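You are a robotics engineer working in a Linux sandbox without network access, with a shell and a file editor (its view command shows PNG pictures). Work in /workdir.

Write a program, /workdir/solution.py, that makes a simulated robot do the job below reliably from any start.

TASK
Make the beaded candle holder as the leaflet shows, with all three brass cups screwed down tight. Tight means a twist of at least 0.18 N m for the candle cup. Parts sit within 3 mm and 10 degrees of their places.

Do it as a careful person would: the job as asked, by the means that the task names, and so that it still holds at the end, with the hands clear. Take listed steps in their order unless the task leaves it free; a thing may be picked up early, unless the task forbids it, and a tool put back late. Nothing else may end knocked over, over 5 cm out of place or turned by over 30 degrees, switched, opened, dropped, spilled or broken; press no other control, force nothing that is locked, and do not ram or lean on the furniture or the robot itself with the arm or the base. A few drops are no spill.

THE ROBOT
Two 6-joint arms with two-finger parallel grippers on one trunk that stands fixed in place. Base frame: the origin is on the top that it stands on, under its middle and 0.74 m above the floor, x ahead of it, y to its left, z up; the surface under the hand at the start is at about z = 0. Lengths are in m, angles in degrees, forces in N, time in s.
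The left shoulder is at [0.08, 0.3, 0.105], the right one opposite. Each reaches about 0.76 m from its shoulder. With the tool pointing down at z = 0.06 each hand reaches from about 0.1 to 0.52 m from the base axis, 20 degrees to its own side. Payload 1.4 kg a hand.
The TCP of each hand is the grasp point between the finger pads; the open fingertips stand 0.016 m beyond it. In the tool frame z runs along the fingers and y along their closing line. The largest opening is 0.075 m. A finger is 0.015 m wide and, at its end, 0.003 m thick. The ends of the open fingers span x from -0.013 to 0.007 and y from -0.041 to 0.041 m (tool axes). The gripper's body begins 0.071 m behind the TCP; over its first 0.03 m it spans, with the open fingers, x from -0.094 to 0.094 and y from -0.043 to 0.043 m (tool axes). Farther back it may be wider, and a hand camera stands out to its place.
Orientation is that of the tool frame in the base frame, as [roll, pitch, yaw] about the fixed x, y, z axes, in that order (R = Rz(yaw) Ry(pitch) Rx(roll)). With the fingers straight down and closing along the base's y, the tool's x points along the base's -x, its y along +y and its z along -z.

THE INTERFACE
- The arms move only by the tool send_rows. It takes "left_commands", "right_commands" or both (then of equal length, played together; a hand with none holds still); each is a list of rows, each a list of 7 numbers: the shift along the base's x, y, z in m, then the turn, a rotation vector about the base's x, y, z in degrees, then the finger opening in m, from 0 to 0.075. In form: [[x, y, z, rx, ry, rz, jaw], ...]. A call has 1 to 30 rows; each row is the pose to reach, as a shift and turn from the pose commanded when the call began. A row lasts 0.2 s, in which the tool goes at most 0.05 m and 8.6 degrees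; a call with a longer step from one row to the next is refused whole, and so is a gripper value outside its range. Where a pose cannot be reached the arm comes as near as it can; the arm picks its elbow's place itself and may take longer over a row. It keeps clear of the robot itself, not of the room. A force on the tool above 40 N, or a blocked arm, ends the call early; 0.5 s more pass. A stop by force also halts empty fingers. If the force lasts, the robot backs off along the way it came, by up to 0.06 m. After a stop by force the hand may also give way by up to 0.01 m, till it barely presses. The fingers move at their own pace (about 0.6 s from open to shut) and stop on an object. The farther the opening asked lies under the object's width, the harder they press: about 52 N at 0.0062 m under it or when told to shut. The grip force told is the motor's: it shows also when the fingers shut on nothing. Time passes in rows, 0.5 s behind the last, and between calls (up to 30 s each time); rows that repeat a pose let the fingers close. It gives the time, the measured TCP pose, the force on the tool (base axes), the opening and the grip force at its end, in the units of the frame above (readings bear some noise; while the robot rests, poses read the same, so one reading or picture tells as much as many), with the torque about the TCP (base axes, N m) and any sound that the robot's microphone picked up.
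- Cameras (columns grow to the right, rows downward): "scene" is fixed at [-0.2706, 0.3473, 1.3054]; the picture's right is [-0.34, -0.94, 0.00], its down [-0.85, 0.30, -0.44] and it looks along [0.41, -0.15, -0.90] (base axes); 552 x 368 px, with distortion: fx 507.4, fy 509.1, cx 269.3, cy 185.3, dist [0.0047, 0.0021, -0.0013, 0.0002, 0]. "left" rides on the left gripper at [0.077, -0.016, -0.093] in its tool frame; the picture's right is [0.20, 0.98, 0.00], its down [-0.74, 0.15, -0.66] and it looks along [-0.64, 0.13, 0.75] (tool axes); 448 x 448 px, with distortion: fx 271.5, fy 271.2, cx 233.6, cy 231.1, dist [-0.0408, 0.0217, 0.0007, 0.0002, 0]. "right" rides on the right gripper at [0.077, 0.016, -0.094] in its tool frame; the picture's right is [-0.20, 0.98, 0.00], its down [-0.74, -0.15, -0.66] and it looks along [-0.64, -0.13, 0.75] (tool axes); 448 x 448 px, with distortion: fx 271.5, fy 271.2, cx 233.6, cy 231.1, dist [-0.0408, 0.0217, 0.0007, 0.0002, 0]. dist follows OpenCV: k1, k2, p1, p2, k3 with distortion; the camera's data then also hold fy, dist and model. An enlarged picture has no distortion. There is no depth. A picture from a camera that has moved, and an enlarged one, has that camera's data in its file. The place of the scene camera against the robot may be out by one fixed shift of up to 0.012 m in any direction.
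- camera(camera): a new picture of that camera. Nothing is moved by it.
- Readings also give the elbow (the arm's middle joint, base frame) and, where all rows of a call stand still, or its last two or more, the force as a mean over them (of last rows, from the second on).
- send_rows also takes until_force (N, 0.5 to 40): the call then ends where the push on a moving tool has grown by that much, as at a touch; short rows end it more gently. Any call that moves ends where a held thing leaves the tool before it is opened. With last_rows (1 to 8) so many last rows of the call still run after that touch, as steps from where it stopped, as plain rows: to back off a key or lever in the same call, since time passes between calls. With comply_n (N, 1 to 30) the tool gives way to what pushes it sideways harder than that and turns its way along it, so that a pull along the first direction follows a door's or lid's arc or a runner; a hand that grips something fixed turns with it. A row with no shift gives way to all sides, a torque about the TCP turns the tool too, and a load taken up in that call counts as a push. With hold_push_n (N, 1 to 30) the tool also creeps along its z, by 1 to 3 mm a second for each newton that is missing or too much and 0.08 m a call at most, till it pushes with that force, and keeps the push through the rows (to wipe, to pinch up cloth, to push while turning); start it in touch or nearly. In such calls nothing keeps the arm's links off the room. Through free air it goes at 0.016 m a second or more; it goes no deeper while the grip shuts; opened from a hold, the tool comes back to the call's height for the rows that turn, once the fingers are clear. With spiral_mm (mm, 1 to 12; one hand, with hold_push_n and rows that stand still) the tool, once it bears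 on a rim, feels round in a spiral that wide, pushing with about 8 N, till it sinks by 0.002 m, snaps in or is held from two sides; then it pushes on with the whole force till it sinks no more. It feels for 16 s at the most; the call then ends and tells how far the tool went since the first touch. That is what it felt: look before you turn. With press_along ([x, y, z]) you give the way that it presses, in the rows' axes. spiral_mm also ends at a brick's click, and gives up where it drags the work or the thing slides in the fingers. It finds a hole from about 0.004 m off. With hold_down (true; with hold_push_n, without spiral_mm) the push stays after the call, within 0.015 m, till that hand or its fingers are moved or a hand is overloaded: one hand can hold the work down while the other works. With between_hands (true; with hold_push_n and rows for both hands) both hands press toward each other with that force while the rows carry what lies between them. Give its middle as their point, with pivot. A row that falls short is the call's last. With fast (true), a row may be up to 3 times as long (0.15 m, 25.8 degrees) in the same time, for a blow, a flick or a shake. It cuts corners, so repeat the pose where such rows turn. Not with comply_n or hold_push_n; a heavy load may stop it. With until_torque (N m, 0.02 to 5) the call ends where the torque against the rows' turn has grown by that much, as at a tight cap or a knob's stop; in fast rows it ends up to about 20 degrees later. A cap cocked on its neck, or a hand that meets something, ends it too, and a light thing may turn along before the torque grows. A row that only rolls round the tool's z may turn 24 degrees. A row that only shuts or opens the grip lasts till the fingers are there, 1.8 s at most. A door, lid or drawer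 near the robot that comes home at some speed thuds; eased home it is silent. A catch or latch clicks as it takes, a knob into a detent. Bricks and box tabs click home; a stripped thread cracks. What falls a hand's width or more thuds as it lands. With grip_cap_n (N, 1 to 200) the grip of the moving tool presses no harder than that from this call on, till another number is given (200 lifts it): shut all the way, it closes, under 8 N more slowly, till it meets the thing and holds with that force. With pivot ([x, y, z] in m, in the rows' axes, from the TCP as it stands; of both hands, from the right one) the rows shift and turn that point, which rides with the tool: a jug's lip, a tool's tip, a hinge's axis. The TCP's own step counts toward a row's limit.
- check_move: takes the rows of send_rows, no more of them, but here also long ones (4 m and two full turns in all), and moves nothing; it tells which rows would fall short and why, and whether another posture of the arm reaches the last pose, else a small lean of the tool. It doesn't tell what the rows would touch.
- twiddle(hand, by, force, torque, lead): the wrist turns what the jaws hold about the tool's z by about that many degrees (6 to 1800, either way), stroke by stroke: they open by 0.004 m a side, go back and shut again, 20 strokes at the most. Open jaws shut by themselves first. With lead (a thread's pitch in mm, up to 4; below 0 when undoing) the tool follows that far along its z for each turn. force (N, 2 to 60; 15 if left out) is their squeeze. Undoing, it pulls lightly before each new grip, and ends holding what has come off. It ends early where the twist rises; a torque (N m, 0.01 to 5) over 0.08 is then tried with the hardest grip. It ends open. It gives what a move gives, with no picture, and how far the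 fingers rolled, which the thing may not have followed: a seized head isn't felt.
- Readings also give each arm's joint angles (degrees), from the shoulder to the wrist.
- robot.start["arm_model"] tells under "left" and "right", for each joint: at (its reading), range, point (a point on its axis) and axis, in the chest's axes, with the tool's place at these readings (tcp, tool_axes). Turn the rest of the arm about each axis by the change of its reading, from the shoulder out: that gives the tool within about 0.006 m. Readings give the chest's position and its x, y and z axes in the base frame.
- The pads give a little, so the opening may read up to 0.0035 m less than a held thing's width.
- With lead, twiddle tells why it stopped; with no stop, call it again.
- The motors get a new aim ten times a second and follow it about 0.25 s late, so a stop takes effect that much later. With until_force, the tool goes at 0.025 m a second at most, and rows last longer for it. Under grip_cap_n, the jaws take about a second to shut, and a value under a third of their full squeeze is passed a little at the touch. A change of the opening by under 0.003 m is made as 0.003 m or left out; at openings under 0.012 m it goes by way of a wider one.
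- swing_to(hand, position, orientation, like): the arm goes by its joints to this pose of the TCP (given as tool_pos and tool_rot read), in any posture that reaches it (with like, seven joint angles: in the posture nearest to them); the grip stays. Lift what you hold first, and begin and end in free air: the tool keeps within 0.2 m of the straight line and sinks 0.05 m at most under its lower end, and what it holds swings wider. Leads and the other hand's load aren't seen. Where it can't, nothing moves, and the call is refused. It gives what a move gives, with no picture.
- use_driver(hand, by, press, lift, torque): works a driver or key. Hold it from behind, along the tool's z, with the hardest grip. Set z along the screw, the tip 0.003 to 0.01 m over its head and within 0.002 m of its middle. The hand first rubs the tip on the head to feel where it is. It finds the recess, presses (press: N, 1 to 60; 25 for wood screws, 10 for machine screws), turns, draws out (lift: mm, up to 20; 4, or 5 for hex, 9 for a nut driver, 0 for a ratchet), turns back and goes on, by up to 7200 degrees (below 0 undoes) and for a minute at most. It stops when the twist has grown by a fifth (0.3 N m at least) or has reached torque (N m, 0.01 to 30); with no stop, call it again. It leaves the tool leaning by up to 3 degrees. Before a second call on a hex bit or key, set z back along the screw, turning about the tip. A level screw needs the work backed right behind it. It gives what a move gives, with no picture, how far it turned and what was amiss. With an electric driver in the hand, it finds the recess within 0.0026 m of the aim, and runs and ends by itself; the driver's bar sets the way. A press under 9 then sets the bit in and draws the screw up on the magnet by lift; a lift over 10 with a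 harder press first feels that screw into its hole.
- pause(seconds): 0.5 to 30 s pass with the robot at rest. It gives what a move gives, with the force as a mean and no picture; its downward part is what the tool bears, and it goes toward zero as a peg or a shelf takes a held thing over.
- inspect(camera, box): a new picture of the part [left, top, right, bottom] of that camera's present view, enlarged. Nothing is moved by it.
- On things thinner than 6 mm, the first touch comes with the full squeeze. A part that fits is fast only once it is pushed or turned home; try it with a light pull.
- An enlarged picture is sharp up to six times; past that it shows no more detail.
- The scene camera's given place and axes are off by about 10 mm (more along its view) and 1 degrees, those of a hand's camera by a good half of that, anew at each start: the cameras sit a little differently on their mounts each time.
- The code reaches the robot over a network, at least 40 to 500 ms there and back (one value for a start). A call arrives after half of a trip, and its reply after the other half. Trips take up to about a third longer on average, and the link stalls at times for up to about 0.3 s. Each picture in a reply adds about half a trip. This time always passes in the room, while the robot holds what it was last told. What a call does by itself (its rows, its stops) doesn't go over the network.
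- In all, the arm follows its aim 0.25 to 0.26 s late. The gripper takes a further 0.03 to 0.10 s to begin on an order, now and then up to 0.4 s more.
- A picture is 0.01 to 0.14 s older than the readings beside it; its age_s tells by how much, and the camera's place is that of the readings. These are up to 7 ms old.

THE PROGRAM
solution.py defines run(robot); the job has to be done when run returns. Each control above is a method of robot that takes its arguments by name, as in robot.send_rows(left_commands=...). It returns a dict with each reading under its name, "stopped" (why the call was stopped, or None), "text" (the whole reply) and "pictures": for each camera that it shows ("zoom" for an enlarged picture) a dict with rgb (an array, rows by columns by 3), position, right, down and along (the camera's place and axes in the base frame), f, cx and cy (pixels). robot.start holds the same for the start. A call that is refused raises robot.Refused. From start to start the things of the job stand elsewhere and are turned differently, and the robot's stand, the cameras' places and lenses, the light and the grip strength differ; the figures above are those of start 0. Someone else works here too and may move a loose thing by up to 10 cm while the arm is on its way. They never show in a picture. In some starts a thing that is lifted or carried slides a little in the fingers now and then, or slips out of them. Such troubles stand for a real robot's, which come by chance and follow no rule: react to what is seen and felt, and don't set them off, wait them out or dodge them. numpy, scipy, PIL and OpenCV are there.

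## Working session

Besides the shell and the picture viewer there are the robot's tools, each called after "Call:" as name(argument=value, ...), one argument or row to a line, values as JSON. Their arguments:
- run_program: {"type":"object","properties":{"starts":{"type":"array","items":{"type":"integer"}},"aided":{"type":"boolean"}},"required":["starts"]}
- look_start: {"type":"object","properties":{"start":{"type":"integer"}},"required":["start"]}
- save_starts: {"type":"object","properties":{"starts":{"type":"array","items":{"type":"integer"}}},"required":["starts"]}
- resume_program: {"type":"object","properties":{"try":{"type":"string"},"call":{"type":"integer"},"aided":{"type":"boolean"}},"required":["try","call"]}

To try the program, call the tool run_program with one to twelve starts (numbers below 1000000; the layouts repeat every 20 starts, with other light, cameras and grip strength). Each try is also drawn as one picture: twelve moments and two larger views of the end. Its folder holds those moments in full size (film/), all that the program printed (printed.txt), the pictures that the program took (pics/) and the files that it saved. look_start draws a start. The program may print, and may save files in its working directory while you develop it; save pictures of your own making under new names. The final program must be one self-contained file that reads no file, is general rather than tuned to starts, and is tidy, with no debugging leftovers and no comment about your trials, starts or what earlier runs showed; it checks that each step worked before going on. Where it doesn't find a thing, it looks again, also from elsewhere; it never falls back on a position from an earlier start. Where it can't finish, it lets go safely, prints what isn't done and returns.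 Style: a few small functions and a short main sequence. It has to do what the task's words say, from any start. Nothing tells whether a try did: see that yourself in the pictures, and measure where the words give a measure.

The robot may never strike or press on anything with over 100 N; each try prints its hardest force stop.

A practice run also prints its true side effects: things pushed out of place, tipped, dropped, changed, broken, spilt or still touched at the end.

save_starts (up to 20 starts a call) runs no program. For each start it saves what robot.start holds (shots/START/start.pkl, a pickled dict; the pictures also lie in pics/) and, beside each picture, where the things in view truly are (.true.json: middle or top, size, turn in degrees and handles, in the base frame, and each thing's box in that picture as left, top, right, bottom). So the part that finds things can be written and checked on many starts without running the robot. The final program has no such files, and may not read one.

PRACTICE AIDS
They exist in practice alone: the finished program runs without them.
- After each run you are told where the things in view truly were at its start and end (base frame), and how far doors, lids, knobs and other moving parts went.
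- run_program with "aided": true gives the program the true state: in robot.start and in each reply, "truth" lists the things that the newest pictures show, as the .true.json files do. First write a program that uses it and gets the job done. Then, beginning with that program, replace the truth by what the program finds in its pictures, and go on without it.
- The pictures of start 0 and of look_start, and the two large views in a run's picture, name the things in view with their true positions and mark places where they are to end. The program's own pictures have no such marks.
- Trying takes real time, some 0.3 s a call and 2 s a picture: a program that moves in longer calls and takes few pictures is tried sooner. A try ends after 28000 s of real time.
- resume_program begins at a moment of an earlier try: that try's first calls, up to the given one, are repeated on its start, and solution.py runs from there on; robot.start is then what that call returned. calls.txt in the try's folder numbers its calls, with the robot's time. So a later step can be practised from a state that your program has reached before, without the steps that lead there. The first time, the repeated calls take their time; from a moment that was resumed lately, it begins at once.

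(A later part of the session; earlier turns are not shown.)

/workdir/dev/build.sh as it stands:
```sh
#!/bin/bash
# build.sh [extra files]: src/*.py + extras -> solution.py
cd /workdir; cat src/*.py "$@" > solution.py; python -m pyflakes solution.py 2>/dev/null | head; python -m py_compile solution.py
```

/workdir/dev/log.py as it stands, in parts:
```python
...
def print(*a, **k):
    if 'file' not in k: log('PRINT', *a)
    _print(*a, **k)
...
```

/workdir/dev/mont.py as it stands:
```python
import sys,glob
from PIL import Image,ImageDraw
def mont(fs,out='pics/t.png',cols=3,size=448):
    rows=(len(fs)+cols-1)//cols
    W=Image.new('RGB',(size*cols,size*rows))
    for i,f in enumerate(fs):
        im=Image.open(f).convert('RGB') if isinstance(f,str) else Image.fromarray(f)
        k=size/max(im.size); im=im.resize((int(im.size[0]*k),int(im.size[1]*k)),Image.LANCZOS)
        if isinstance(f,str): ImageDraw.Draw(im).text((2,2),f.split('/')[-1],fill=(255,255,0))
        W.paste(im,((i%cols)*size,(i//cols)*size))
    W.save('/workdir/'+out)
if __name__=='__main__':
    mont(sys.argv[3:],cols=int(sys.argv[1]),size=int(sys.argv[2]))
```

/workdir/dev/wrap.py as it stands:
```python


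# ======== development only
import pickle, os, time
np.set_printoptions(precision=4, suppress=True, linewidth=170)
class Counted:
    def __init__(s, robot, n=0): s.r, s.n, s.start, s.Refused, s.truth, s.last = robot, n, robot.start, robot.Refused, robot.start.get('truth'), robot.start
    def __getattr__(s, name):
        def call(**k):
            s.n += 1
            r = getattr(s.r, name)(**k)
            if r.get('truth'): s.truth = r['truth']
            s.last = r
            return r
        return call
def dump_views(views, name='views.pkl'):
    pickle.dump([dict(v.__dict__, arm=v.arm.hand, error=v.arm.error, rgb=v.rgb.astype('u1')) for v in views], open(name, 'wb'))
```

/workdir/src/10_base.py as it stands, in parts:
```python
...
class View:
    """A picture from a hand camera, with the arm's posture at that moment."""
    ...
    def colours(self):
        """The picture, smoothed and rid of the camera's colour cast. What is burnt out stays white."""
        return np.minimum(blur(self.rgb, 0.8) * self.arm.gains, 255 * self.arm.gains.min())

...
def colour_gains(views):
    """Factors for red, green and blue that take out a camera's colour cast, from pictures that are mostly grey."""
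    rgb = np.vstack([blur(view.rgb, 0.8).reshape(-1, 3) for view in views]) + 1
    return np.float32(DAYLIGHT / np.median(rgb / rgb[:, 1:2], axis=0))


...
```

Call:
save_starts(
  starts=[320,321,322,323,324,325,326,327,328,329,330,331,332,333,334,335,336,337,338,339],
)

```text
shots/320: start.pkl, pics/000_scene.true.json, pics/000_right.true.json, pics/000_left.true.json
shots/321: start.pkl, pics/000_scene.true.json, pics/000_right.true.json, pics/000_left.true.json
shots/322: start.pkl, pics/000_scene.true.json, pics/000_right.true.json, pics/000_left.true.json
shots/323: start.pkl, pics/000_scene.true.json, pics/000_right.true.json, pics/000_left.true.json
shots/324: start.pkl, pics/000_scene.true.json, pics/000_right.true.json, pics/000_left.true.json
shots/325: start.pkl, pics/000_scene.true.json, pics/000_right.true.json, pics/000_left.true.json
shots/326: start.pkl, pics/000_scene.true.json, pics/000_right.true.json, pics/000_left.true.json
shots/327: start.pkl, pics/000_scene.true.json, pics/000_right.true.json, pics/000_left.true.json
shots/328: start.pkl, pics/000_scene.true.json, pics/000_right.true.json, pics/000_left.true.json
shots/329: start.pkl, pics/000_scene.true.json, pics/000_right.true.json, pics/000_left.true.json
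shots/330: start.pkl, pics/000_scene.true.json, pics/000_right.true.json, pics/000_left.true.json
shots/331: start.pkl, pics/000_scene.true.json, pics/000_right.true.json, pics/000_left.true.json
shots/332: start.pkl, pics/000_scene.true.json, pics/000_right.true.json, pics/000_left.true.json
shots/333: start.pkl, pics/000_scene.true.json, pics/000_right.true.json, pics/000_left.true.json
shots/334: start.pkl, pics/000_scene.true.json, pics/000_right.true.json, pics/000_left.true.json
shots/335: start.pkl, pics/000_scene.true.json, pics/000_right.true.json, pics/000_left.true.json
shots/336: start.pkl, pics/000_scene.true.json, pics/000_right.true.json, pics/000_left.true.json
shots/337: start.pkl, pics/000_scene.true.json, pics/000_right.true.json, pics/000_left.true.json
shots/338: start.pkl, pics/000_scene.true.json, pics/000_right.true.json, pics/000_left.true.json
shots/339: start.pkl, pics/000_scene.true.json, pics/000_right.true.json, pics/000_left.true.json
```

Call:
save_starts(
  starts=[340,341,342,343,344,345,346,347,348,349,350,351,352,353,354,355,356,357,358,359],
)

```text
shots/340: start.pkl, pics/000_scene.true.json, pics/000_right.true.json, pics/000_left.true.json
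shots/341: start.pkl, pics/000_scene.true.json, pics/000_right.true.json, pics/000_left.true.json
shots/342: start.pkl, pics/000_scene.true.json, pics/000_right.true.json, pics/000_left.true.json
shots/343: start.pkl, pics/000_scene.true.json, pics/000_right.true.json, pics/000_left.true.json
shots/344: start.pkl, pics/000_scene.true.json, pics/000_right.true.json, pics/000_left.true.json
shots/345: start.pkl, pics/000_scene.true.json, pics/000_right.true.json, pics/000_left.true.json
shots/346: start.pkl, pics/000_scene.true.json, pics/000_right.true.json, pics/000_left.true.json
shots/347: start.pkl, pics/000_scene.true.json, pics/000_right.true.json, pics/000_left.true.json
shots/348: start.pkl, pics/000_scene.true.json, pics/000_right.true.json, pics/000_left.true.json
shots/349: start.pkl, pics/000_scene.true.json, pics/000_right.true.json, pics/000_left.true.json
shots/350: start.pkl, pics/000_scene.true.json, pics/000_right.true.json, pics/000_left.true.json
shots/351: start.pkl, pics/000_scene.true.json, pics/000_right.true.json, pics/000_left.true.json
shots/352: start.pkl, pics/000_scene.true.json, pics/000_right.true.json, pics/000_left.true.json
shots/353: start.pkl, pics/000_scene.true.json, pics/000_right.true.json, pics/000_left.true.json
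shots/354: start.pkl, pics/000_scene.true.json, pics/000_right.true.json, pics/000_left.true.json
shots/355: start.pkl, pics/000_scene.true.json, pics/000_right.true.json, pics/000_left.true.json
shots/356: start.pkl, pics/000_scene.true.json, pics/000_right.true.json, pics/000_left.true.json
shots/357: start.pkl, pics/000_scene.true.json, pics/000_right.true.json, pics/000_left.true.json
shots/358: start.pkl, pics/000_scene.true.json, pics/000_right.true.json, pics/000_left.true.json
shots/359: start.pkl, pics/000_scene.true.json, pics/000_right.true.json, pics/000_left.true.json
```

Call:
save_starts(
  starts=[360,361,362,363,364,365,366,367,368,369,370,371,372,373,374,375,376,377,378,379],
)

```text
shots/360: start.pkl, pics/000_scene.true.json, pics/000_right.true.json, pics/000_left.true.json
shots/361: start.pkl, pics/000_scene.true.json, pics/000_right.true.json, pics/000_left.true.json
shots/362: start.pkl, pics/000_scene.true.json, pics/000_right.true.json, pics/000_left.true.json
shots/363: start.pkl, pics/000_scene.true.json, pics/000_right.true.json, pics/000_left.true.json
shots/364: start.pkl, pics/000_scene.true.json, pics/000_right.true.json, pics/000_left.true.json
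shots/365: start.pkl, pics/000_scene.true.json, pics/000_right.true.json, pics/000_left.true.json
shots/366: start.pkl, pics/000_scene.true.json, pics/000_right.true.json, pics/000_left.true.json
shots/367: start.pkl, pics/000_scene.true.json, pics/000_right.true.json, pics/000_left.true.json
shots/368: start.pkl, pics/000_scene.true.json, pics/000_right.true.json, pics/000_left.true.json
shots/369: start.pkl, pics/000_scene.true.json, pics/000_right.true.json, pics/000_left.true.json
shots/370: start.pkl, pics/000_scene.true.json, pics/000_right.true.json, pics/000_left.true.json
shots/371: start.pkl, pics/000_scene.true.json, pics/000_right.true.json, pics/000_left.true.json
shots/372: start.pkl, pics/000_scene.true.json, pics/000_right.true.json, pics/000_left.true.json
shots/373: start.pkl, pics/000_scene.true.json, pics/000_right.true.json, pics/000_left.true.json
shots/374: start.pkl, pics/000_scene.true.json, pics/000_right.true.json, pics/000_left.true.json
shots/375: start.pkl, pics/000_scene.true.json, pics/000_right.true.json, pics/000_left.true.json
shots/376: start.pkl, pics/000_scene.true.json, pics/000_right.true.json, pics/000_left.true.json
shots/377: start.pkl, pics/000_scene.true.json, pics/000_right.true.json, pics/000_left.true.json
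shots/378: start.pkl, pics/000_scene.true.json, pics/000_right.true.json, pics/000_left.true.json
shots/379: start.pkl, pics/000_scene.true.json, pics/000_right.true.json, pics/000_left.true.json
```

Call:
save_starts(
  starts=[380,381,382,383,384,385,386,387,388,389,390,391,392,393,394,395,396,397,398,399],
)

```text
shots/380: start.pkl, pics/000_scene.true.json, pics/000_right.true.json, pics/000_left.true.json
shots/381: start.pkl, pics/000_scene.true.json, pics/000_right.true.json, pics/000_left.true.json
shots/382: start.pkl, pics/000_scene.true.json, pics/000_right.true.json, pics/000_left.true.json
shots/383: start.pkl, pics/000_scene.true.json, pics/000_right.true.json, pics/000_left.true.json
shots/384: start.pkl, pics/000_scene.true.json, pics/000_right.true.json, pics/000_left.true.json
shots/385: start.pkl, pics/000_scene.true.json, pics/000_right.true.json, pics/000_left.true.json
shots/386: start.pkl, pics/000_scene.true.json, pics/000_right.true.json, pics/000_left.true.json
shots/387: start.pkl, pics/000_scene.true.json, pics/000_right.true.json, pics/000_left.true.json
shots/388: start.pkl, pics/000_scene.true.json, pics/000_right.true.json, pics/000_left.true.json
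shots/389: start.pkl, pics/000_scene.true.json, pics/000_right.true.json, pics/000_left.true.json
shots/390: start.pkl, pics/000_scene.true.json, pics/000_right.true.json, pics/000_left.true.json
shots/391: start.pkl, pics/000_scene.true.json, pics/000_right.true.json, pics/000_left.true.json
shots/392: start.pkl, pics/000_scene.true.json, pics/000_right.true.json, pics/000_left.true.json
shots/393: start.pkl, pics/000_scene.true.json, pics/000_right.true.json, pics/000_left.true.json
shots/394: start.pkl, pics/000_scene.true.json, pics/000_right.true.json, pics/000_left.true.json
shots/395: start.pkl, pics/000_scene.true.json, pics/000_right.true.json, pics/000_left.true.json
shots/396: start.pkl, pics/000_scene.true.json, pics/000_right.true.json, pics/000_left.true.json
shots/397: start.pkl, pics/000_scene.true.json, pics/000_right.true.json, pics/000_left.true.json
shots/398: start.pkl, pics/000_scene.true.json, pics/000_right.true.json, pics/000_left.true.json
shots/399: start.pkl, pics/000_scene.true.json, pics/000_right.true.json, pics/000_left.true.json
```

Call:
save_starts(
  starts=[400,401,402,403,404,405,406,407,408,409,410,411,412,413,414,415,416,417,418,419],
)

```text
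shots/400: start.pkl, pics/000_scene.true.json, pics/000_right.true.json, pics/000_left.true.json
shots/401: start.pkl, pics/000_scene.true.json, pics/000_right.true.json, pics/000_left.true.json
shots/402: start.pkl, pics/000_scene.true.json, pics/000_right.true.json, pics/000_left.true.json
shots/403: start.pkl, pics/000_scene.true.json, pics/000_right.true.json, pics/000_left.true.json
shots/404: start.pkl, pics/000_scene.true.json, pics/000_right.true.json, pics/000_left.true.json
shots/405: start.pkl, pics/000_scene.true.json, pics/000_right.true.json, pics/000_left.true.json
shots/406: start.pkl, pics/000_scene.true.json, pics/000_right.true.json, pics/000_left.true.json
shots/407: start.pkl, pics/000_scene.true.json, pics/000_right.true.json, pics/000_left.true.json
shots/408: start.pkl, pics/000_scene.true.json, pics/000_right.true.json, pics/000_left.true.json
shots/409: start.pkl, pics/000_scene.true.json, pics/000_right.true.json, pics/000_left.true.json
shots/410: start.pkl, pics/000_scene.true.json, pics/000_right.true.json, pics/000_left.true.json
shots/411: start.pkl, pics/000_scene.true.json, pics/000_right.true.json, pics/000_left.true.json
shots/412: start.pkl, pics/000_scene.true.json, pics/000_right.true.json, pics/000_left.true.json
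shots/413: start.pkl, pics/000_scene.true.json, pics/000_right.true.json, pics/000_left.true.json
shots/414: start.pkl, pics/000_scene.true.json, pics/000_right.true.json, pics/000_left.true.json
shots/415: start.pkl, pics/000_scene.true.json, pics/000_right.true.json, pics/000_left.true.json
shots/416: start.pkl, pics/000_scene.true.json, pics/000_right.true.json, pics/000_left.true.json
shots/417: start.pkl, pics/000_scene.true.json, pics/000_right.true.json, pics/000_left.true.json
shots/418: start.pkl, pics/000_scene.true.json, pics/000_right.true.json, pics/000_left.true.json
shots/419: start.pkl, pics/000_scene.true.json, pics/000_right.true.json, pics/000_left.true.json
```

```bash
cd /workdir/dev
sort /tmp/c?.txt | tail -8 | cut -c1-120; cat > t74.py <<'E'
import glob,cv2,numpy as np,sys
rows=[]
for d in glob.glob('/workdir/shots/*'):
    s=int(d.split('/')[-1])
    for h in('left','right'):
        im=cv2.imread(f'{d}/pics/000_{h}.png')
        if im is None: continue
        im=im[...,::-1].astype('f4'); L=np.log(cv2.GaussianBlur(im,(0,0),1)+1); g=im.mean(2)
        hp=g-cv2.GaussianBlur(g,(0,0),1.5); gr=lambda s:np.percentile(np.hypot(*np.gradient(cv2.GaussianBlur(g,(0,0),s))),99.7)
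        rows.append((s,h=='right',np.median(L[...,0]-L[...,1]),np.median(L[...,1]-L[...,2]),np.median(g),np.median(abs(hp)),gr(.5)/gr(2.5),(im.max(2)>253).mean()))
R=np.array(rows); print(len(R))
for lay in range(20):
    for h in(0,1):
        m=(R[:,0]%20==lay)&(R[:,1]==h); R[m,2:4]-=np.median(R[m,2:4],axis=0); R[m,4]/=np.median(R[m,4])
R=np.c_[R,R[:,3]-R[:,2]]
for c,n in list(enumerate('r-g g-b light grain sharp burnt green'.split(),2)):
    o=R[:,c].argsort(); f=lambda i:'%d%s:%.2f'%(R[i,0],'LR'[int(R[i,1])],R[i,c])
    print(n,'median %.2f'%np.median(R[:,c]),'low',*map(f,o[:6]),'high',*map(f,o[-6:]))
E
python t74.py
```

```text
276 ok rods 0.97 0.86 foot 1.69 1.50 tips 6 parts 13 of 13 13 true>=0.42 false<=0.22 leaflet [179.  31.] 
277 ok rods 1.00 1.00 foot 1.62 1.53 tips 6 parts 12 of 13 12 true>=0.38 false<=0.51 leaflet [179.  15.] 
278 ok rods 1.00 0.92 foot 1.48 1.53 tips 6 parts 13 of 13 13 true>=0.31 false<=0.22 leaflet [166. -14.] 
279 ok rods 0.98 0.90 foot 1.42 1.46 tips 6 parts 12 of 13 12 true>=0.38 false<=0.47 leaflet [162. -11.] 
283 ok rods 1.00 0.82 foot 1.64 1.56 tips 6 parts 12 of 13 12 true>=0.42 false<=0.46 leaflet [167.  -6.] 
289 ok rods 0.98 0.99 foot 1.67 1.64 tips 6 parts 13 of 13 13 true>=0.44 false<=0.27 leaflet [166. -15.] 
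290 ok rods 0.99 0.99 foot 1.63 1.55 tips 6 parts 13 of 13 13 true>=0.34 false<=0.22 leaflet [155. -33.] 
291 ok rods 0.99 0.95 foot 1.51 1.36 tips 6 parts 12 of 13 12 true>=0.40 false<=0.60 leaflet [166.  18.] 
468
r-g median 0.00 low 135R:-0.11 53R:-0.10 261R:-0.10 173L:-0.09 342L:-0.08 413R:-0.07 high 164L:0.07 386L:0.07 308L:0.07 255L:0.08 300L:0.09 318L:0.11
g-b median 0.00 low 276R:-0.16 261R:-0.07 53R:-0.06 135R:-0.05 121L:-0.05 355L:-0.05 high 48R:0.05 249R:0.06 383R:0.06 372L:0.07 301L:0.07 300L:0.33
light median 1.00 low 345L:0.71 202L:0.73 234L:0.77 337L:0.78 417L:0.79 396L:0.80 high 14L:1.21 238R:1.30 283L:1.38 393L:1.43 417R:1.62 383R:1.92
grain median 0.87 low 383R:0.43 323R:0.46 44R:0.47 373L:0.49 349L:0.50 303R:0.50 high 48L:1.74 277L:1.74 397L:1.75 363R:1.75 8L:1.75 272L:1.77
sharp median 2.74 low 9L:1.98 413L:2.01 302L:2.02 262L:2.03 201L:2.04 169L:2.04 high 416R:3.67 366R:3.67 415R:3.68 132R:3.74 372R:3.76 6R:3.81
burnt median 0.00 low 219L:0.00 153L:0.00 140R:0.00 3R:0.00 417L:0.00 402R:0.00 high 389R:0.06 283L:0.07 249R:0.07 238R:0.09 417R:0.35 383R:0.70
green median 0.00 low 276R:-0.15 318L:-0.08 255L:-0.07 402L:-0.05 410L:-0.05 415R:-0.05 high 359R:0.06 352L:0.06 301L:0.06 135R:0.06 413R:0.06 300L:0.25
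```

```bash
cd /workdir; python dev/mont.py 4 330 shots/{300/pics/000_left,300/pics/000_right,383/pics/000_right,383/pics/000_left,417/pics/000_right,393/pics/000_left,345/pics/000_left,283/pics/000_left}.png
```

```text
(no output)
```

View /workdir/pics/t.png

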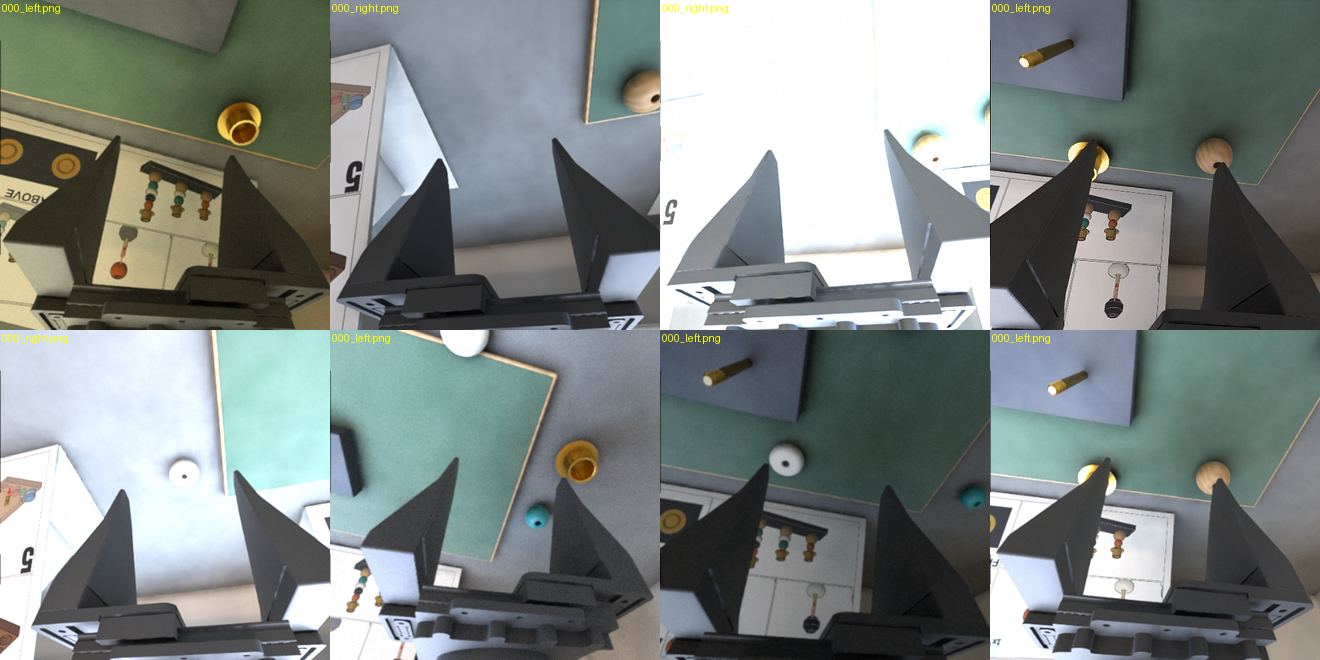

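```bash
cd /workdir; dev/build.sh dev/wrap.py dev/log.py
```

```text
(no output)
```

Call:
run_program(
  starts=[276,300,383,417],
  aided=false,
)

```text
start 276: the program ran to its end; ended at 1620 s after 824 calls; force stops 0; side effects: none; picture: runs/068_start276/film.png
truly, at the start (base frame, m): large bead middle [0.407, -0.055, 0.029], turned 158.0 degrees; small bead middle [0.399, 0.383, 0.023], turned -117.0 degrees; large bead middle [0.193, 0.556, 0.017], turned -180.0 degrees; disc bead middle [0.223, 0.055, 0.02], turned 8.0 degrees; round bead middle [0.213, 0.134, 0.025], turned 179.0 degrees; large bead middle [0.146, -0.005, 0.017], turned 66.0 degrees; round bead middle [0.334, -0.15, 0.013], turned -175.0 degrees; small bead middle [0.254, 0.006, 0.023], turned 58.0 degrees; candle cup middle [0.413, 0.284, 0.03], turned 114.0 degrees; candle cup middle [0.213, 0.185, 0.03], turned 90.0 degrees; candle cup middle [0.391, 0.041, 0.03], turned -22.0 degrees; slate foot middle [0.305, 0.185, 0.086], turned -90.0 degrees; candle board middle [0.305, 0.185, 0.006], turned -90.0 degrees; candle holder leaflet middle [0.577, 0.212, 0.133], turned -90.0 degrees; care kit leaflet middle [0.414, -0.515, 0.133], turned -90.0 degrees
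truly, at the end (base frame, m): large bead middle [0.303, 0.185, 0.048], turned -162.0 degrees; small bead middle [0.304, 0.275, 0.075], turned -141.0 degrees; large bead middle [0.303, 0.275, 0.048], turned 114.0 degrees; disc bead middle [0.304, 0.185, 0.073], turned 27.0 degrees; round bead middle [0.303, 0.185, 0.094], turned -128.0 degrees; large bead middle [0.303, 0.095, 0.048], turned 75.0 degrees; round bead middle [0.304, 0.095, 0.078], turned -156.0 degrees; disc bead middle [0.303, 0.095, 0.099], turned 171.0 degrees; faceted bead middle [0.303, 0.095, 0.119], turned -42.0 degrees; small bead middle [0.303, 0.095, 0.141], turned 53.0 degrees; candle cup middle [0.304, 0.095, 0.17], turned 79.0 degrees; candle cup middle [0.304, 0.275, 0.104], turned 80.0 degrees; candle cup middle [0.304, 0.185, 0.125], turned -61.0 degrees; polish bottle middle [0.195, -0.46, 0.041], turned -90.0 degrees; care kit leaflet middle [0.414, -0.515, 0.133], turned -90.0 degrees; slate foot middle [0.304, 0.185, 0.086], turned -90.0 degrees
Trouble: something is in the way of the fingers

start 300: the program ran to its end; ended at 1678 s after 867 calls; force stops 0; side effects: none; picture: runs/068_start300/film.png
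truly, at the start (base frame, m): large bead middle [0.399, -0.076, 0.029], turned 160.0 degrees; small bead middle [0.143, 0.377, 0.011], turned 54.0 degrees; large bead middle [0.237, 0.54, 0.017], turned -95.0 degrees; disc bead middle [0.381, 0.068, 0.02], turned -86.0 degrees; round bead middle [0.232, 0.053, 0.025], turned -120.0 degrees; large bead middle [0.114, -0.025, 0.017], turned 179.0 degrees; round bead middle [0.153, 0.03, 0.013], turned -104.0 degrees; disc bead middle [0.267, 0.385, 0.02], turned 167.0 degrees; faceted bead middle [0.197, 0.408, 0.024], turned 139.0 degrees; small bead middle [0.199, -0.166, 0.011], turned -147.0 degrees; candle cup middle [0.157, 0.198, 0.019], turned 54.0 degrees; candle cup middle [0.395, 0.36, 0.03], turned -18.0 degrees; candle cup middle [0.139, -0.104, 0.018], turned -100.0 degrees; slate foot middle [0.305, 0.185, 0.086], turned -90.0 degrees; candle holder leaflet middle [0.565, 0.222, 0.133], turned -93.0 degrees; candle board middle [0.305, 0.185, 0.006], turned -90.0 degrees
truly, at the end (base frame, m): large bead middle [0.304, 0.185, 0.048], turned -172.0 degrees; small bead middle [0.304, 0.095, 0.141], turned -7.0 degrees; large bead middle [0.305, 0.276, 0.048], turned -154.0 degrees; disc bead middle [0.304, 0.095, 0.099], turned -126.0 degrees; round bead middle [0.304, 0.095, 0.078], turned -90.0 degrees; large bead middle [0.304, 0.094, 0.048], turned 93.0 degrees; round bead middle [0.304, 0.186, 0.094], turned 17.0 degrees; disc bead middle [0.304, 0.186, 0.073], turned 117.0 degrees; faceted bead middle [0.304, 0.096, 0.119], turned 31.0 degrees; candle cup middle [0.305, 0.095, 0.17], turned -66.0 degrees; candle cup middle [0.305, 0.275, 0.104], turned -49.0 degrees; candle cup middle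 [0.305, 0.185, 0.125], turned -67.0 degrees; polish bottle middle [0.195, -0.46, 0.041], turned -90.0 degrees; care kit leaflet middle [0.414, -0.515, 0.133], turned -90.0 degrees; oil vial middle [0.095, -0.495, 0.034], turned -90.0 degrees; slate foot middle [0.305, 0.185, 0.086], turned -90.0 degrees
Trouble: the round bead is not where it was

start 383: the program ran to its end; ended at 2098 s after 1176 calls; force stops 0; side effects: none; picture: runs/068_start383/film.png
truly, at the start (base frame, m): large bead middle [0.426, -0.048, 0.029], turned -41.0 degrees; small bead middle [0.204, 0.262, 0.011], turned -14.0 degrees; large bead middle [0.436, 0.362, 0.029], turned 100.0 degrees; disc bead middle [0.245, 0.042, 0.02], turned -95.0 degrees; large bead middle [0.462, -0.118, 0.029], turned -77.0 degrees; round bead middle [0.137, -0.135, 0.013], turned 41.0 degrees; faceted bead middle [0.275, 0.16, 0.024], turned -139.0 degrees; small bead middle [0.263, 0.1, 0.023], turned -17.0 degrees; candle cup middle [0.206, 0.133, 0.018], turned 90.0 degrees; candle cup middle [0.189, -0.084, 0.018], turned 166.0 degrees; candle cup middle [0.463, 0.231, 0.03], turned -7.0 degrees; slate foot middle [0.355, 0.135, 0.086], turned -90.0 degrees; candle board middle [0.355, 0.135, 0.006], turned -90.0 degrees; candle holder leaflet middle [0.614, 0.125, 0.133], turned -90.0 degrees; polish bottle middle [0.245, -0.51, 0.041], turned -90.0 degrees; care kit leaflet middle [0.464, -0.565, 0.133], turned -90.0 degrees
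truly, at the end (base frame, m): large bead middle [0.354, 0.134, 0.048], turned -20.0 degrees; large bead middle [0.355, 0.225, 0.048], turned 67.0 degrees; disc bead middle [0.354, 0.134, 0.073], turned -67.0 degrees; round bead middle [0.354, 0.134, 0.094], turned 34.0 degrees; large bead middle [0.355, 0.045, 0.048], turned -72.0 degrees; round bead middle [0.354, 0.044, 0.078], turned 50.0 degrees; disc bead middle [0.354, 0.044, 0.099], turned -115.0 degrees; faceted bead middle [0.354, 0.044, 0.119], turned -158.0 degrees; small bead middle [0.354, 0.043, 0.141], turned -21.0 degrees; candle cup middle [0.354, 0.044, 0.17], turned 22.0 degrees; candle cup middle [0.355, 0.134, 0.125], turned -170.0 degrees; candle cup middle [0.355, 0.224, 0.104], turned -1.0 degrees; polish bottle middle [0.245, -0.51, 0.041], turned -90.0 degrees; care kit leaflet middle [0.464, -0.565, 0.133], turned -90.0 degrees; slate foot middle [0.355, 0.134, 0.086], turned -90.0 degrees; candle board middle [0.355, 0.135, 0.006], turned -90.0 degrees
Trouble: the large bead is not where it was
Trouble: the large bead is not where it was
Trouble: the large bead is not where it was
Trouble: the large bead is not where it was
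Trouble: the disc bead is not where it was
Trouble: the candle cup is not in the fingers

start 417: the program ran to its end; ended at 2799 s after 1325 calls; force stops 0; side effects: none; picture: runs/068_start417/film.png
truly, at the start (base frame, m): small bead middle [0.393, 0.42, 0.023], turned 42.0 degrees; large bead middle [0.363, 0.324, 0.029], turned -144.0 degrees; disc bead middle [0.436, -0.222, 0.008], turned 129.0 degrees; round bead middle [0.185, 0.214, 0.014], turned 90.0 degrees; large bead middle [0.168, -0.088, 0.017], turned -14.0 degrees; round bead middle [0.463, -0.009, 0.025], turned -133.0 degrees; disc bead middle [0.361, 0.49, 0.008], turned 48.0 degrees; faceted bead middle [0.26, 0.474, 0.012], turned -47.0 degrees; small bead middle [0.259, 0.242, 0.023], turned 134.0 degrees; candle cup middle [0.187, 0.381, 0.018], turned -8.0 degrees; candle cup middle [0.192, -0.003, 0.018], turned -51.0 degrees; candle cup middle [0.236, 0.094, 0.03], turned -143.0 degrees; slate foot middle [0.355, 0.135, 0.086], turned -90.0 degrees; candle board middle [0.355, 0.135, 0.006], turned -90.0 degrees; candle holder leaflet middle [0.626, 0.148, 0.133], turned -90.0 degrees; care kit leaflet middle [0.464, -0.565, 0.133], turned -90.0 degrees
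truly, at the end (base frame, m): large bead middle [0.356, 0.044, 0.048], turned 50.0 degrees; small bead middle [0.355, 0.224, 0.075], turned 8.0 degrees; large bead middle [0.355, 0.224, 0.048], turned -166.0 degrees; disc bead middle [0.356, 0.044, 0.099], turned -126.0 degrees; round bead middle [0.355, 0.134, 0.094], turned 112.0 degrees; large bead middle [0.355, 0.135, 0.048], turned 39.0 degrees; round bead middle [0.356, 0.045, 0.078], turned -126.0 degrees; disc bead middle [0.356, 0.134, 0.073], turned -8.0 degrees; faceted bead middle [0.356, 0.044, 0.119], turned -125.0 degrees; small bead middle [0.356, 0.044, 0.141], turned 104.0 degrees; candle cup middle [0.355, 0.044, 0.17], turned -134.0 degrees; candle cup middle [0.356, 0.134, 0.125], turned -22.0 degrees; candle cup middle [0.356, 0.224, 0.104], turned -123.0 degrees; polish bottle middle [0.245, -0.51, 0.041], turned -90.0 degrees; care kit leaflet middle [0.464, -0.565, 0.133], turned -90.0 degrees
Trouble: the disc bead is not clearly seen in the fingers
Trouble: no disc bead is to be seen
Trouble: no disc bead is to be seen
Trouble: no disc bead is to be seen
Trouble: no disc bead is to be seen
Trouble: no disc bead is to be seen
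Trouble: no disc bead is to be seen
Trouble: no disc bead is to be seen
Trouble: no disc bead is to be seen
```

```bash
cd /workdir; python dev/strip.py /workdir/dev/final_v7.py; for s in 383 417; do echo == $s; grep -n "PRINT\|STEP\|^[0-9]* pick\|  find\|stand" runs/068_start$s/log.txt | cut -d: -f2- | cut -c1-100 | head -64; done; python - <<'E'
import glob,cv2,numpy as np
for s in (383,417):
    fs=sorted(glob.glob(f'/workdir/runs/068_start{s}/pics/*right.png'),key=lambda f:int(f.split('/')[-1].split('_')[0]))
    print(s,' '.join('%s:%d'%(f.split('/')[-1].split('_')[0],np.median(cv2.imread(f))) for f in fs[:60]))
E
```

```text
1773 lines
big calibrate 28
undefined set()
== 383
68 STEP large bead 0
71   find large bead [3.7 -12.1 -2.2] 40.30 0.23
71 PRINT Trouble: the large bead is not where it was
123   find large bead [10.1 14.2 -3.3] 23.15 0.41
126   find large bead [8.3 -13.7 -3.8] 24.12 0.25
129   find large bead [-19.1 -7.0 5.2] 37.06 0.26
132   find large bead [-0.5 0.3 3.1] 0.67 0.88
132 pick large bead left [365.5 366.3 28.6] 52.20 2.97 24.77 4.91
163   find large bead [-1.0 0.8 1.3] 0.40 0.78
163 STEP large bead 1
167   find large bead [11.7 6.6 1.1] 3.51 0.49
167 PRINT Trouble: the large bead is not where it was
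221   find large bead [-11.7 10.8 -7.6] 43.37 0.16
224   find large bead [6.1 8.4 2.4] 12.47 0.11
227   find large bead [3.4 -16.0 10.9] 52.37 0.16
233   find large bead [9.6 3.2 4.0] 0.36 0.89
233 pick large bead left [425.6 -48.8 28.6] 52.20 3.96 24.91 4.00
265   find large bead [-0.4 -0.3 -0.5] 0.25 0.78
265 STEP large bead 2
269   find large bead [14.5 5.2 1.0] 3.60 0.50
269 PRINT Trouble: the large bead is not where it was
322   find large bead [10.1 -13.8 -10.4] 20.10 0.22
325   find large bead [-5.1 -15.0 -1.6] 41.59 0.30
328   find large bead [13.4 7.7 4.9] 41.97 0.21
333   find large bead [12.8 5.4 2.7] 2.04 0.52
333 PRINT Trouble: the large bead is not where it was
386   find large bead [9.9 -13.9 -10.5] 20.71 0.21
389   find large bead [-4.6 -15.1 -1.7] 41.34 0.29
392   find large bead [14.0 6.8 3.4] 38.18 0.23
395   find large bead [10.9 0.4 5.2] 0.12 0.89
395 pick large bead left [460.9 -119.6 28.5] 52.20 5.22 35.01 3.41
426   find large bead [0.1 0.5 0.9] 0.31 0.79
426 STEP small bead 0
429   find small bead [6.7 -0.8 1.9] 0.87 0.92
429 pick small bead left [204.7 263.2 10.6] 39.80 1.78 24.33 35.49
457   find small bead [0.5 0.7 0.7] 0.54 0.81
457 STEP disc bead 1
461   find disc bead [1.3 -1.2 2.7] 0.32 0.64
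461 PRINT Trouble: the disc bead is not where it was
514   find disc bead [-2.6 17.3 14.2] 31.50 0.44
517   find disc bead [0.6 14.7 8.8] 15.76 0.40
520   find disc bead [15.2 5.2 7.7] 4.15 0.32
523   find disc bead [1.6 -6.0 2.5] 0.43 0.91
523 pick disc bead left [243.6 40.0 20.1] 50.20 2.41 24.78 2.14
552   find disc bead [0.5 -0.9 -1.0] 0.23 0.76
552 STEP round bead 2
556   find round bead [3.5 5.9 5.7] 2.03 0.82
556 pick round bead right [135.5 -134.1 13.3] 44.00 5.49 23.00 23.49
586   find round bead [0.8 1.0 1.6] 0.96 0.71
586 STEP round bead 1
590   find round bead [4.8 2.3 3.6] 0.76 0.89
590 pick round bead left [294.8 426.3 25.1] 44.00 3.54 24.72 1.55
617   find round bead [0.3 -0.6 -0.5] 0.27 0.81
617 STEP disc bead 2
620   find disc bead [3.2 5.3 3.5] 0.93 0.89
620 pick disc bead left [241.2 431.3 20.2] 50.20 3.29 24.89 6.09
646   find disc bead [-0.3 -0.7 0.5] 0.0920 0.76
646 STEP faceted bead 2
649   find faceted bead [8.4 -4.6 1.5] 1.16 0.93
649 pick faceted bead left [276.4 159.4 24.2] 45.80 1.28 28.94 11.07
678   find faceted bead [0.9 -0.7 -0.2] 1.19 0.77
678 STEP small bead 2
681   find small bead [6.4 -6.3 2.2] 0.69 0.92
687   find small bead [0.2 5.6 1.5] 1.96 0.77
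== 417
68 STEP large bead 0
71   find large bead [-2.1 1.1 2.4] 0.32 0.88
71 pick large bead left [367.9 325.1 28.6] 52.20 2.38 25.03 3.38
103   find large bead [-1.5 0.4 0.9] 0.17 0.78
103 STEP large bead 1
107   find large bead [2.3 4.5 2.5] 0.50 0.83
112   find large bead [0.7 -1.7 3.6] 0.38 0.85
112 pick large bead left [171.0 -89.2 16.6] 52.20 3.60 25.43 0.75
143   find large bead [-0.4 0.1 -0.2] 0.10 0.79
143 STEP large bead 2
147   find large bead [1.8 0.6 3.1] 0.49 0.85
147 pick large bead right [239.8 -203.4 16.6] 52.20 3.01 24.52 30.97
177   find large bead [1.4 0.2 -0.5] 0.25 0.78
177 STEP small bead 0
181   find small bead [4.2 4.1 2.9] 0.48 0.88
181 pick small bead left [398.2 422.1 22.6] 39.80 2.86 24.93 0.84
209   find small bead [1.0 -0.2 0.4] 0.0857 0.79
209 STEP disc bead 1
212   find disc bead [2.5 5.1 3.0] 0.51 0.88
212 pick disc bead left [366.5 493.1 8.1] 50.20 2.90 24.99 3.93
245   find disc bead [1.6 -0.4 -0.9] 0.30 0.75
245 STEP round bead 2
249   find round bead [0.1 0.4 1.0] 1.08 0.89
249 pick round bead right [466.1 -9.6 25.1] 44.00 0.89 23.94 3.90
277   find round bead [0.6 1.0 -0.8] 0.35 0.73
277 STEP round bead 1
281   find round bead [0.8 0.1 2.3] 61.46 0.87
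284   find round bead [-2.2 -0.0 0.4] 75.87 0.75
284 pick round bead left [186.5 214.0 15.0] 44.00 0.40 1.70 34.02
295 stand [260.0 180.3 29.0] 22.14
300   find round bead [-6.7 0.3 1.6] 0.32 0.90
300 pick round bead left [253.3 180.6 25.0] 44.00 1.51 24.70 18.93
329   find round bead [-0.4 0.0 0.2] 0.37 0.82
329 STEP disc bead 2
333   find disc bead [5.1 -3.4 2.3] 0.76 0.69
333 pick disc bead right [439.1 -223.4 8.2] 50.20 2.16 25.23 3.17
343 PRINT Trouble: the disc bead is not clearly seen in the fingers
348 stand [179.7 -119.7 9.9] 0.38
401   find disc bead [4.3 2.3 3.2] 14.24 0.21
404   find disc bead [-3.2 10.3 -2.5] 26.26 0.23
407   find disc bead [-10.6 -5.8 -2.0] 44.77 0.19
407 PRINT Trouble: no disc bead is to be seen
460   find disc bead [-2.8 18.3 19.0] 41.04 0.39
463   find disc bead [-0.8 14.6 13.5] 22.53 0.44
466   find disc bead [-7.8 -3.9 -12.8] 36.06 0.17
466 PRINT Trouble: no disc bead is to be seen
519   find disc bead [3.2 11.7 13.0] 38.21 0.37
522   find disc bead [3.3 8.9 -8.1] 17.68 0.23
525   find disc bead [5.0 3.9 -14.6] 36.13 0.24
525 PRINT Trouble: no disc bead is to be seen
578   find disc bead [2.3 4.7 7.1] 12.70 0.20
581   find disc bead [-8.7 15.9 20.2] 23.07 0.43
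584   find disc bead [3.0 6.4 -10.9] 35.57 0.26
584 PRINT Trouble: no disc bead is to be seen
637   find disc bead [3.5 3.2 6.0] 12.43 0.21
640   find disc bead [-4.9 9.9 17.9] 23.67 0.36
643   find disc bead [3.3 6.0 -12.2] 36.13 0.22
643 PRINT Trouble: no disc bead is to be seen
696   find disc bead [-1.7 17.5 17.3] 41.07 0.40
699   find disc bead [-7.4 13.8 20.7] 28.30 0.42
702   find disc bead [-8.7 -2.1 -11.4] 33.62 0.18
702 PRINT Trouble: no disc bead is to be seen
755   find disc bead [9.0 -0.1 0.8] 8.51 0.22
758   find disc bead [-3.8 14.5 16.9] 27.54 0.45
383 000:254 047:254 049:254 052:254 054:254 056:254 059:254 068:254 071:254 073:254 076:254 078:254 081:253 122:254 124:254 126:254 128:254 131:254 133:254 135:254 137:254 140:254 230:254 232:254 234:254 236:254 238:254 240:255 242:253 245:254 247:253 253:254 256:254 259:247 339:254 341:254 343:254 345:254 347:254 349:255 352:254 354:254 356:254 407:254 409:254 411:254 413:254 415:254 417:254 419:254 421:254 423:254 540:254 542:254 544:254 546:254 548:254 550:255 552:254 554:254
417 000:226 049:198 051:200 054:169 056:203 059:220 061:220 071:170 074:178 076:181 079:183 081:172 084:164 187:151 191:162 208:176 298:157 303:168 316:184 386:171 426:228 428:204 430:205 432:210 434:235 437:220 439:165 441:181 443:184 488:221 490:185 492:182 494:220 496:202 498:213 500:179 502:187 505:165 549:200 551:195 553:174 556:213 558:210 560:251 562:169 564:175 566:186 610:222 612:204 614:203 617:203 619:206 621:232 623:186 625:184 627:176 671:220 673:203 675:208 677:197
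```

```bash
cd /workdir; A=runs/068_start383; B=runs/068_start417; python dev/mont.py 6 265 $A/pics/{049_right,054_right,068_right,073_right,078_right}.png $A/fit_0071.jpg $A/fit_0167.jpg $A/fit_0461.jpg $A/fit_0556.jpg $A/fit_0586.jpg $B/fit_0333.jpg $B/fit_0343.jpg $B/pics/{426_right,428_right,430_right,432_right,434_right,437_right}.png; grep -A12 "^333 pick" $B/log.txt | cut -c1-150; sed -n '/^755/,/^900/p' $B/log.txt | grep "find\|pick\|load\|PRINT\|STEP" | head -12 | cut -c1-130; grep "load" $A/log.txt | awk '{print $1,$(NF-1)}' | tr '\n' ';'
```

```text
333 pick disc bead right [439.1 -223.4 8.2] 50.20 2.16 25.23 3.17
337   lower [-0.8 -0.3 -1.4] [2.7 0.0 0.1] 
340   load [-2.0 -0.1 12.0] [-2.0 -0.1 -0.6] 0.35 0.82 0.0338
343   load [-2.1 0.5 11.9] [-0.1 0.6 -0.1] 0.99 0.61 0.0338
343 PRINT Trouble: the disc bead is not clearly seen in the fingers
348   lower [-0.2 0.3 0.4] [-0.1 0.3 1.4] 
348 stand [179.7 -119.7 9.9] 0.38
397   foot [358.7 135.1 0.0] -0.13 [360.0 134.0 -0.1]
397   site [-1.2 1.4 0.9] [0.1 0.4 0.4] 2147 1615 0.47
397   rods 59 61 0.97
397   foot [358.3 135.5 0.0] 0.26
400   site [1.3 -0.7 1.8] [0.1 -0.1 -0.0] 313 240 0.41
400   rods 24 24 1.00
755   find disc bead [9.0 -0.1 0.8] 8.51 0.22
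758   find disc bead [-3.8 14.5 16.9] 27.54 0.45
761   find disc bead [2.7 7.7 -10.3] 34.63 0.26
761 PRINT Trouble: no disc bead is to be seen
814   find disc bead [7.6 0.1 0.9] 14.61 0.22
817   find disc bead [7.4 8.3 -11.5] 17.60 0.24
820   find disc bead [-10.1 1.2 -12.1] 41.70 0.18
820 PRINT Trouble: no disc bead is to be seen
873   find disc bead [4.2 3.8 4.0] 6.97 0.19
876   find disc bead [0.6 11.2 13.6] 22.03 0.32
879   find disc bead [-2.5 -2.3 -13.2] 43.84 0.22
882   find disc bead [-0.1 -4.1 3.6] 0.52 0.88
140 0.88;143 0.84;148 0.90;154 0.90;243 0.88;246 0.85;251 0.92;255 0.91;404 0.90;407 0.90;412 0.90;415 0.89;436 0.92;439 0.90;444 0.91;449 0.89;531 0.85;534 0.80;539 0.91;542 0.89;564 0.80;567 0.74;572 0.79;576 0.82;597 0.91;600 0.87;603 0.90;609 0.91;627 0.81;630 0.85;634 0.84;637 0.86;657 0.88;660 0.89;664 0.90;670 0.87;694 0.83;697 0.69;702 0.74;708 0.72;798 0.86;801 0.84;805 0.84;810 0.86;913 0.82;917 0.85;921 0.86;927 0.85;1026 0.86;1043 0.88;1046 0.87;1050 0.88;1058 0.87;
```

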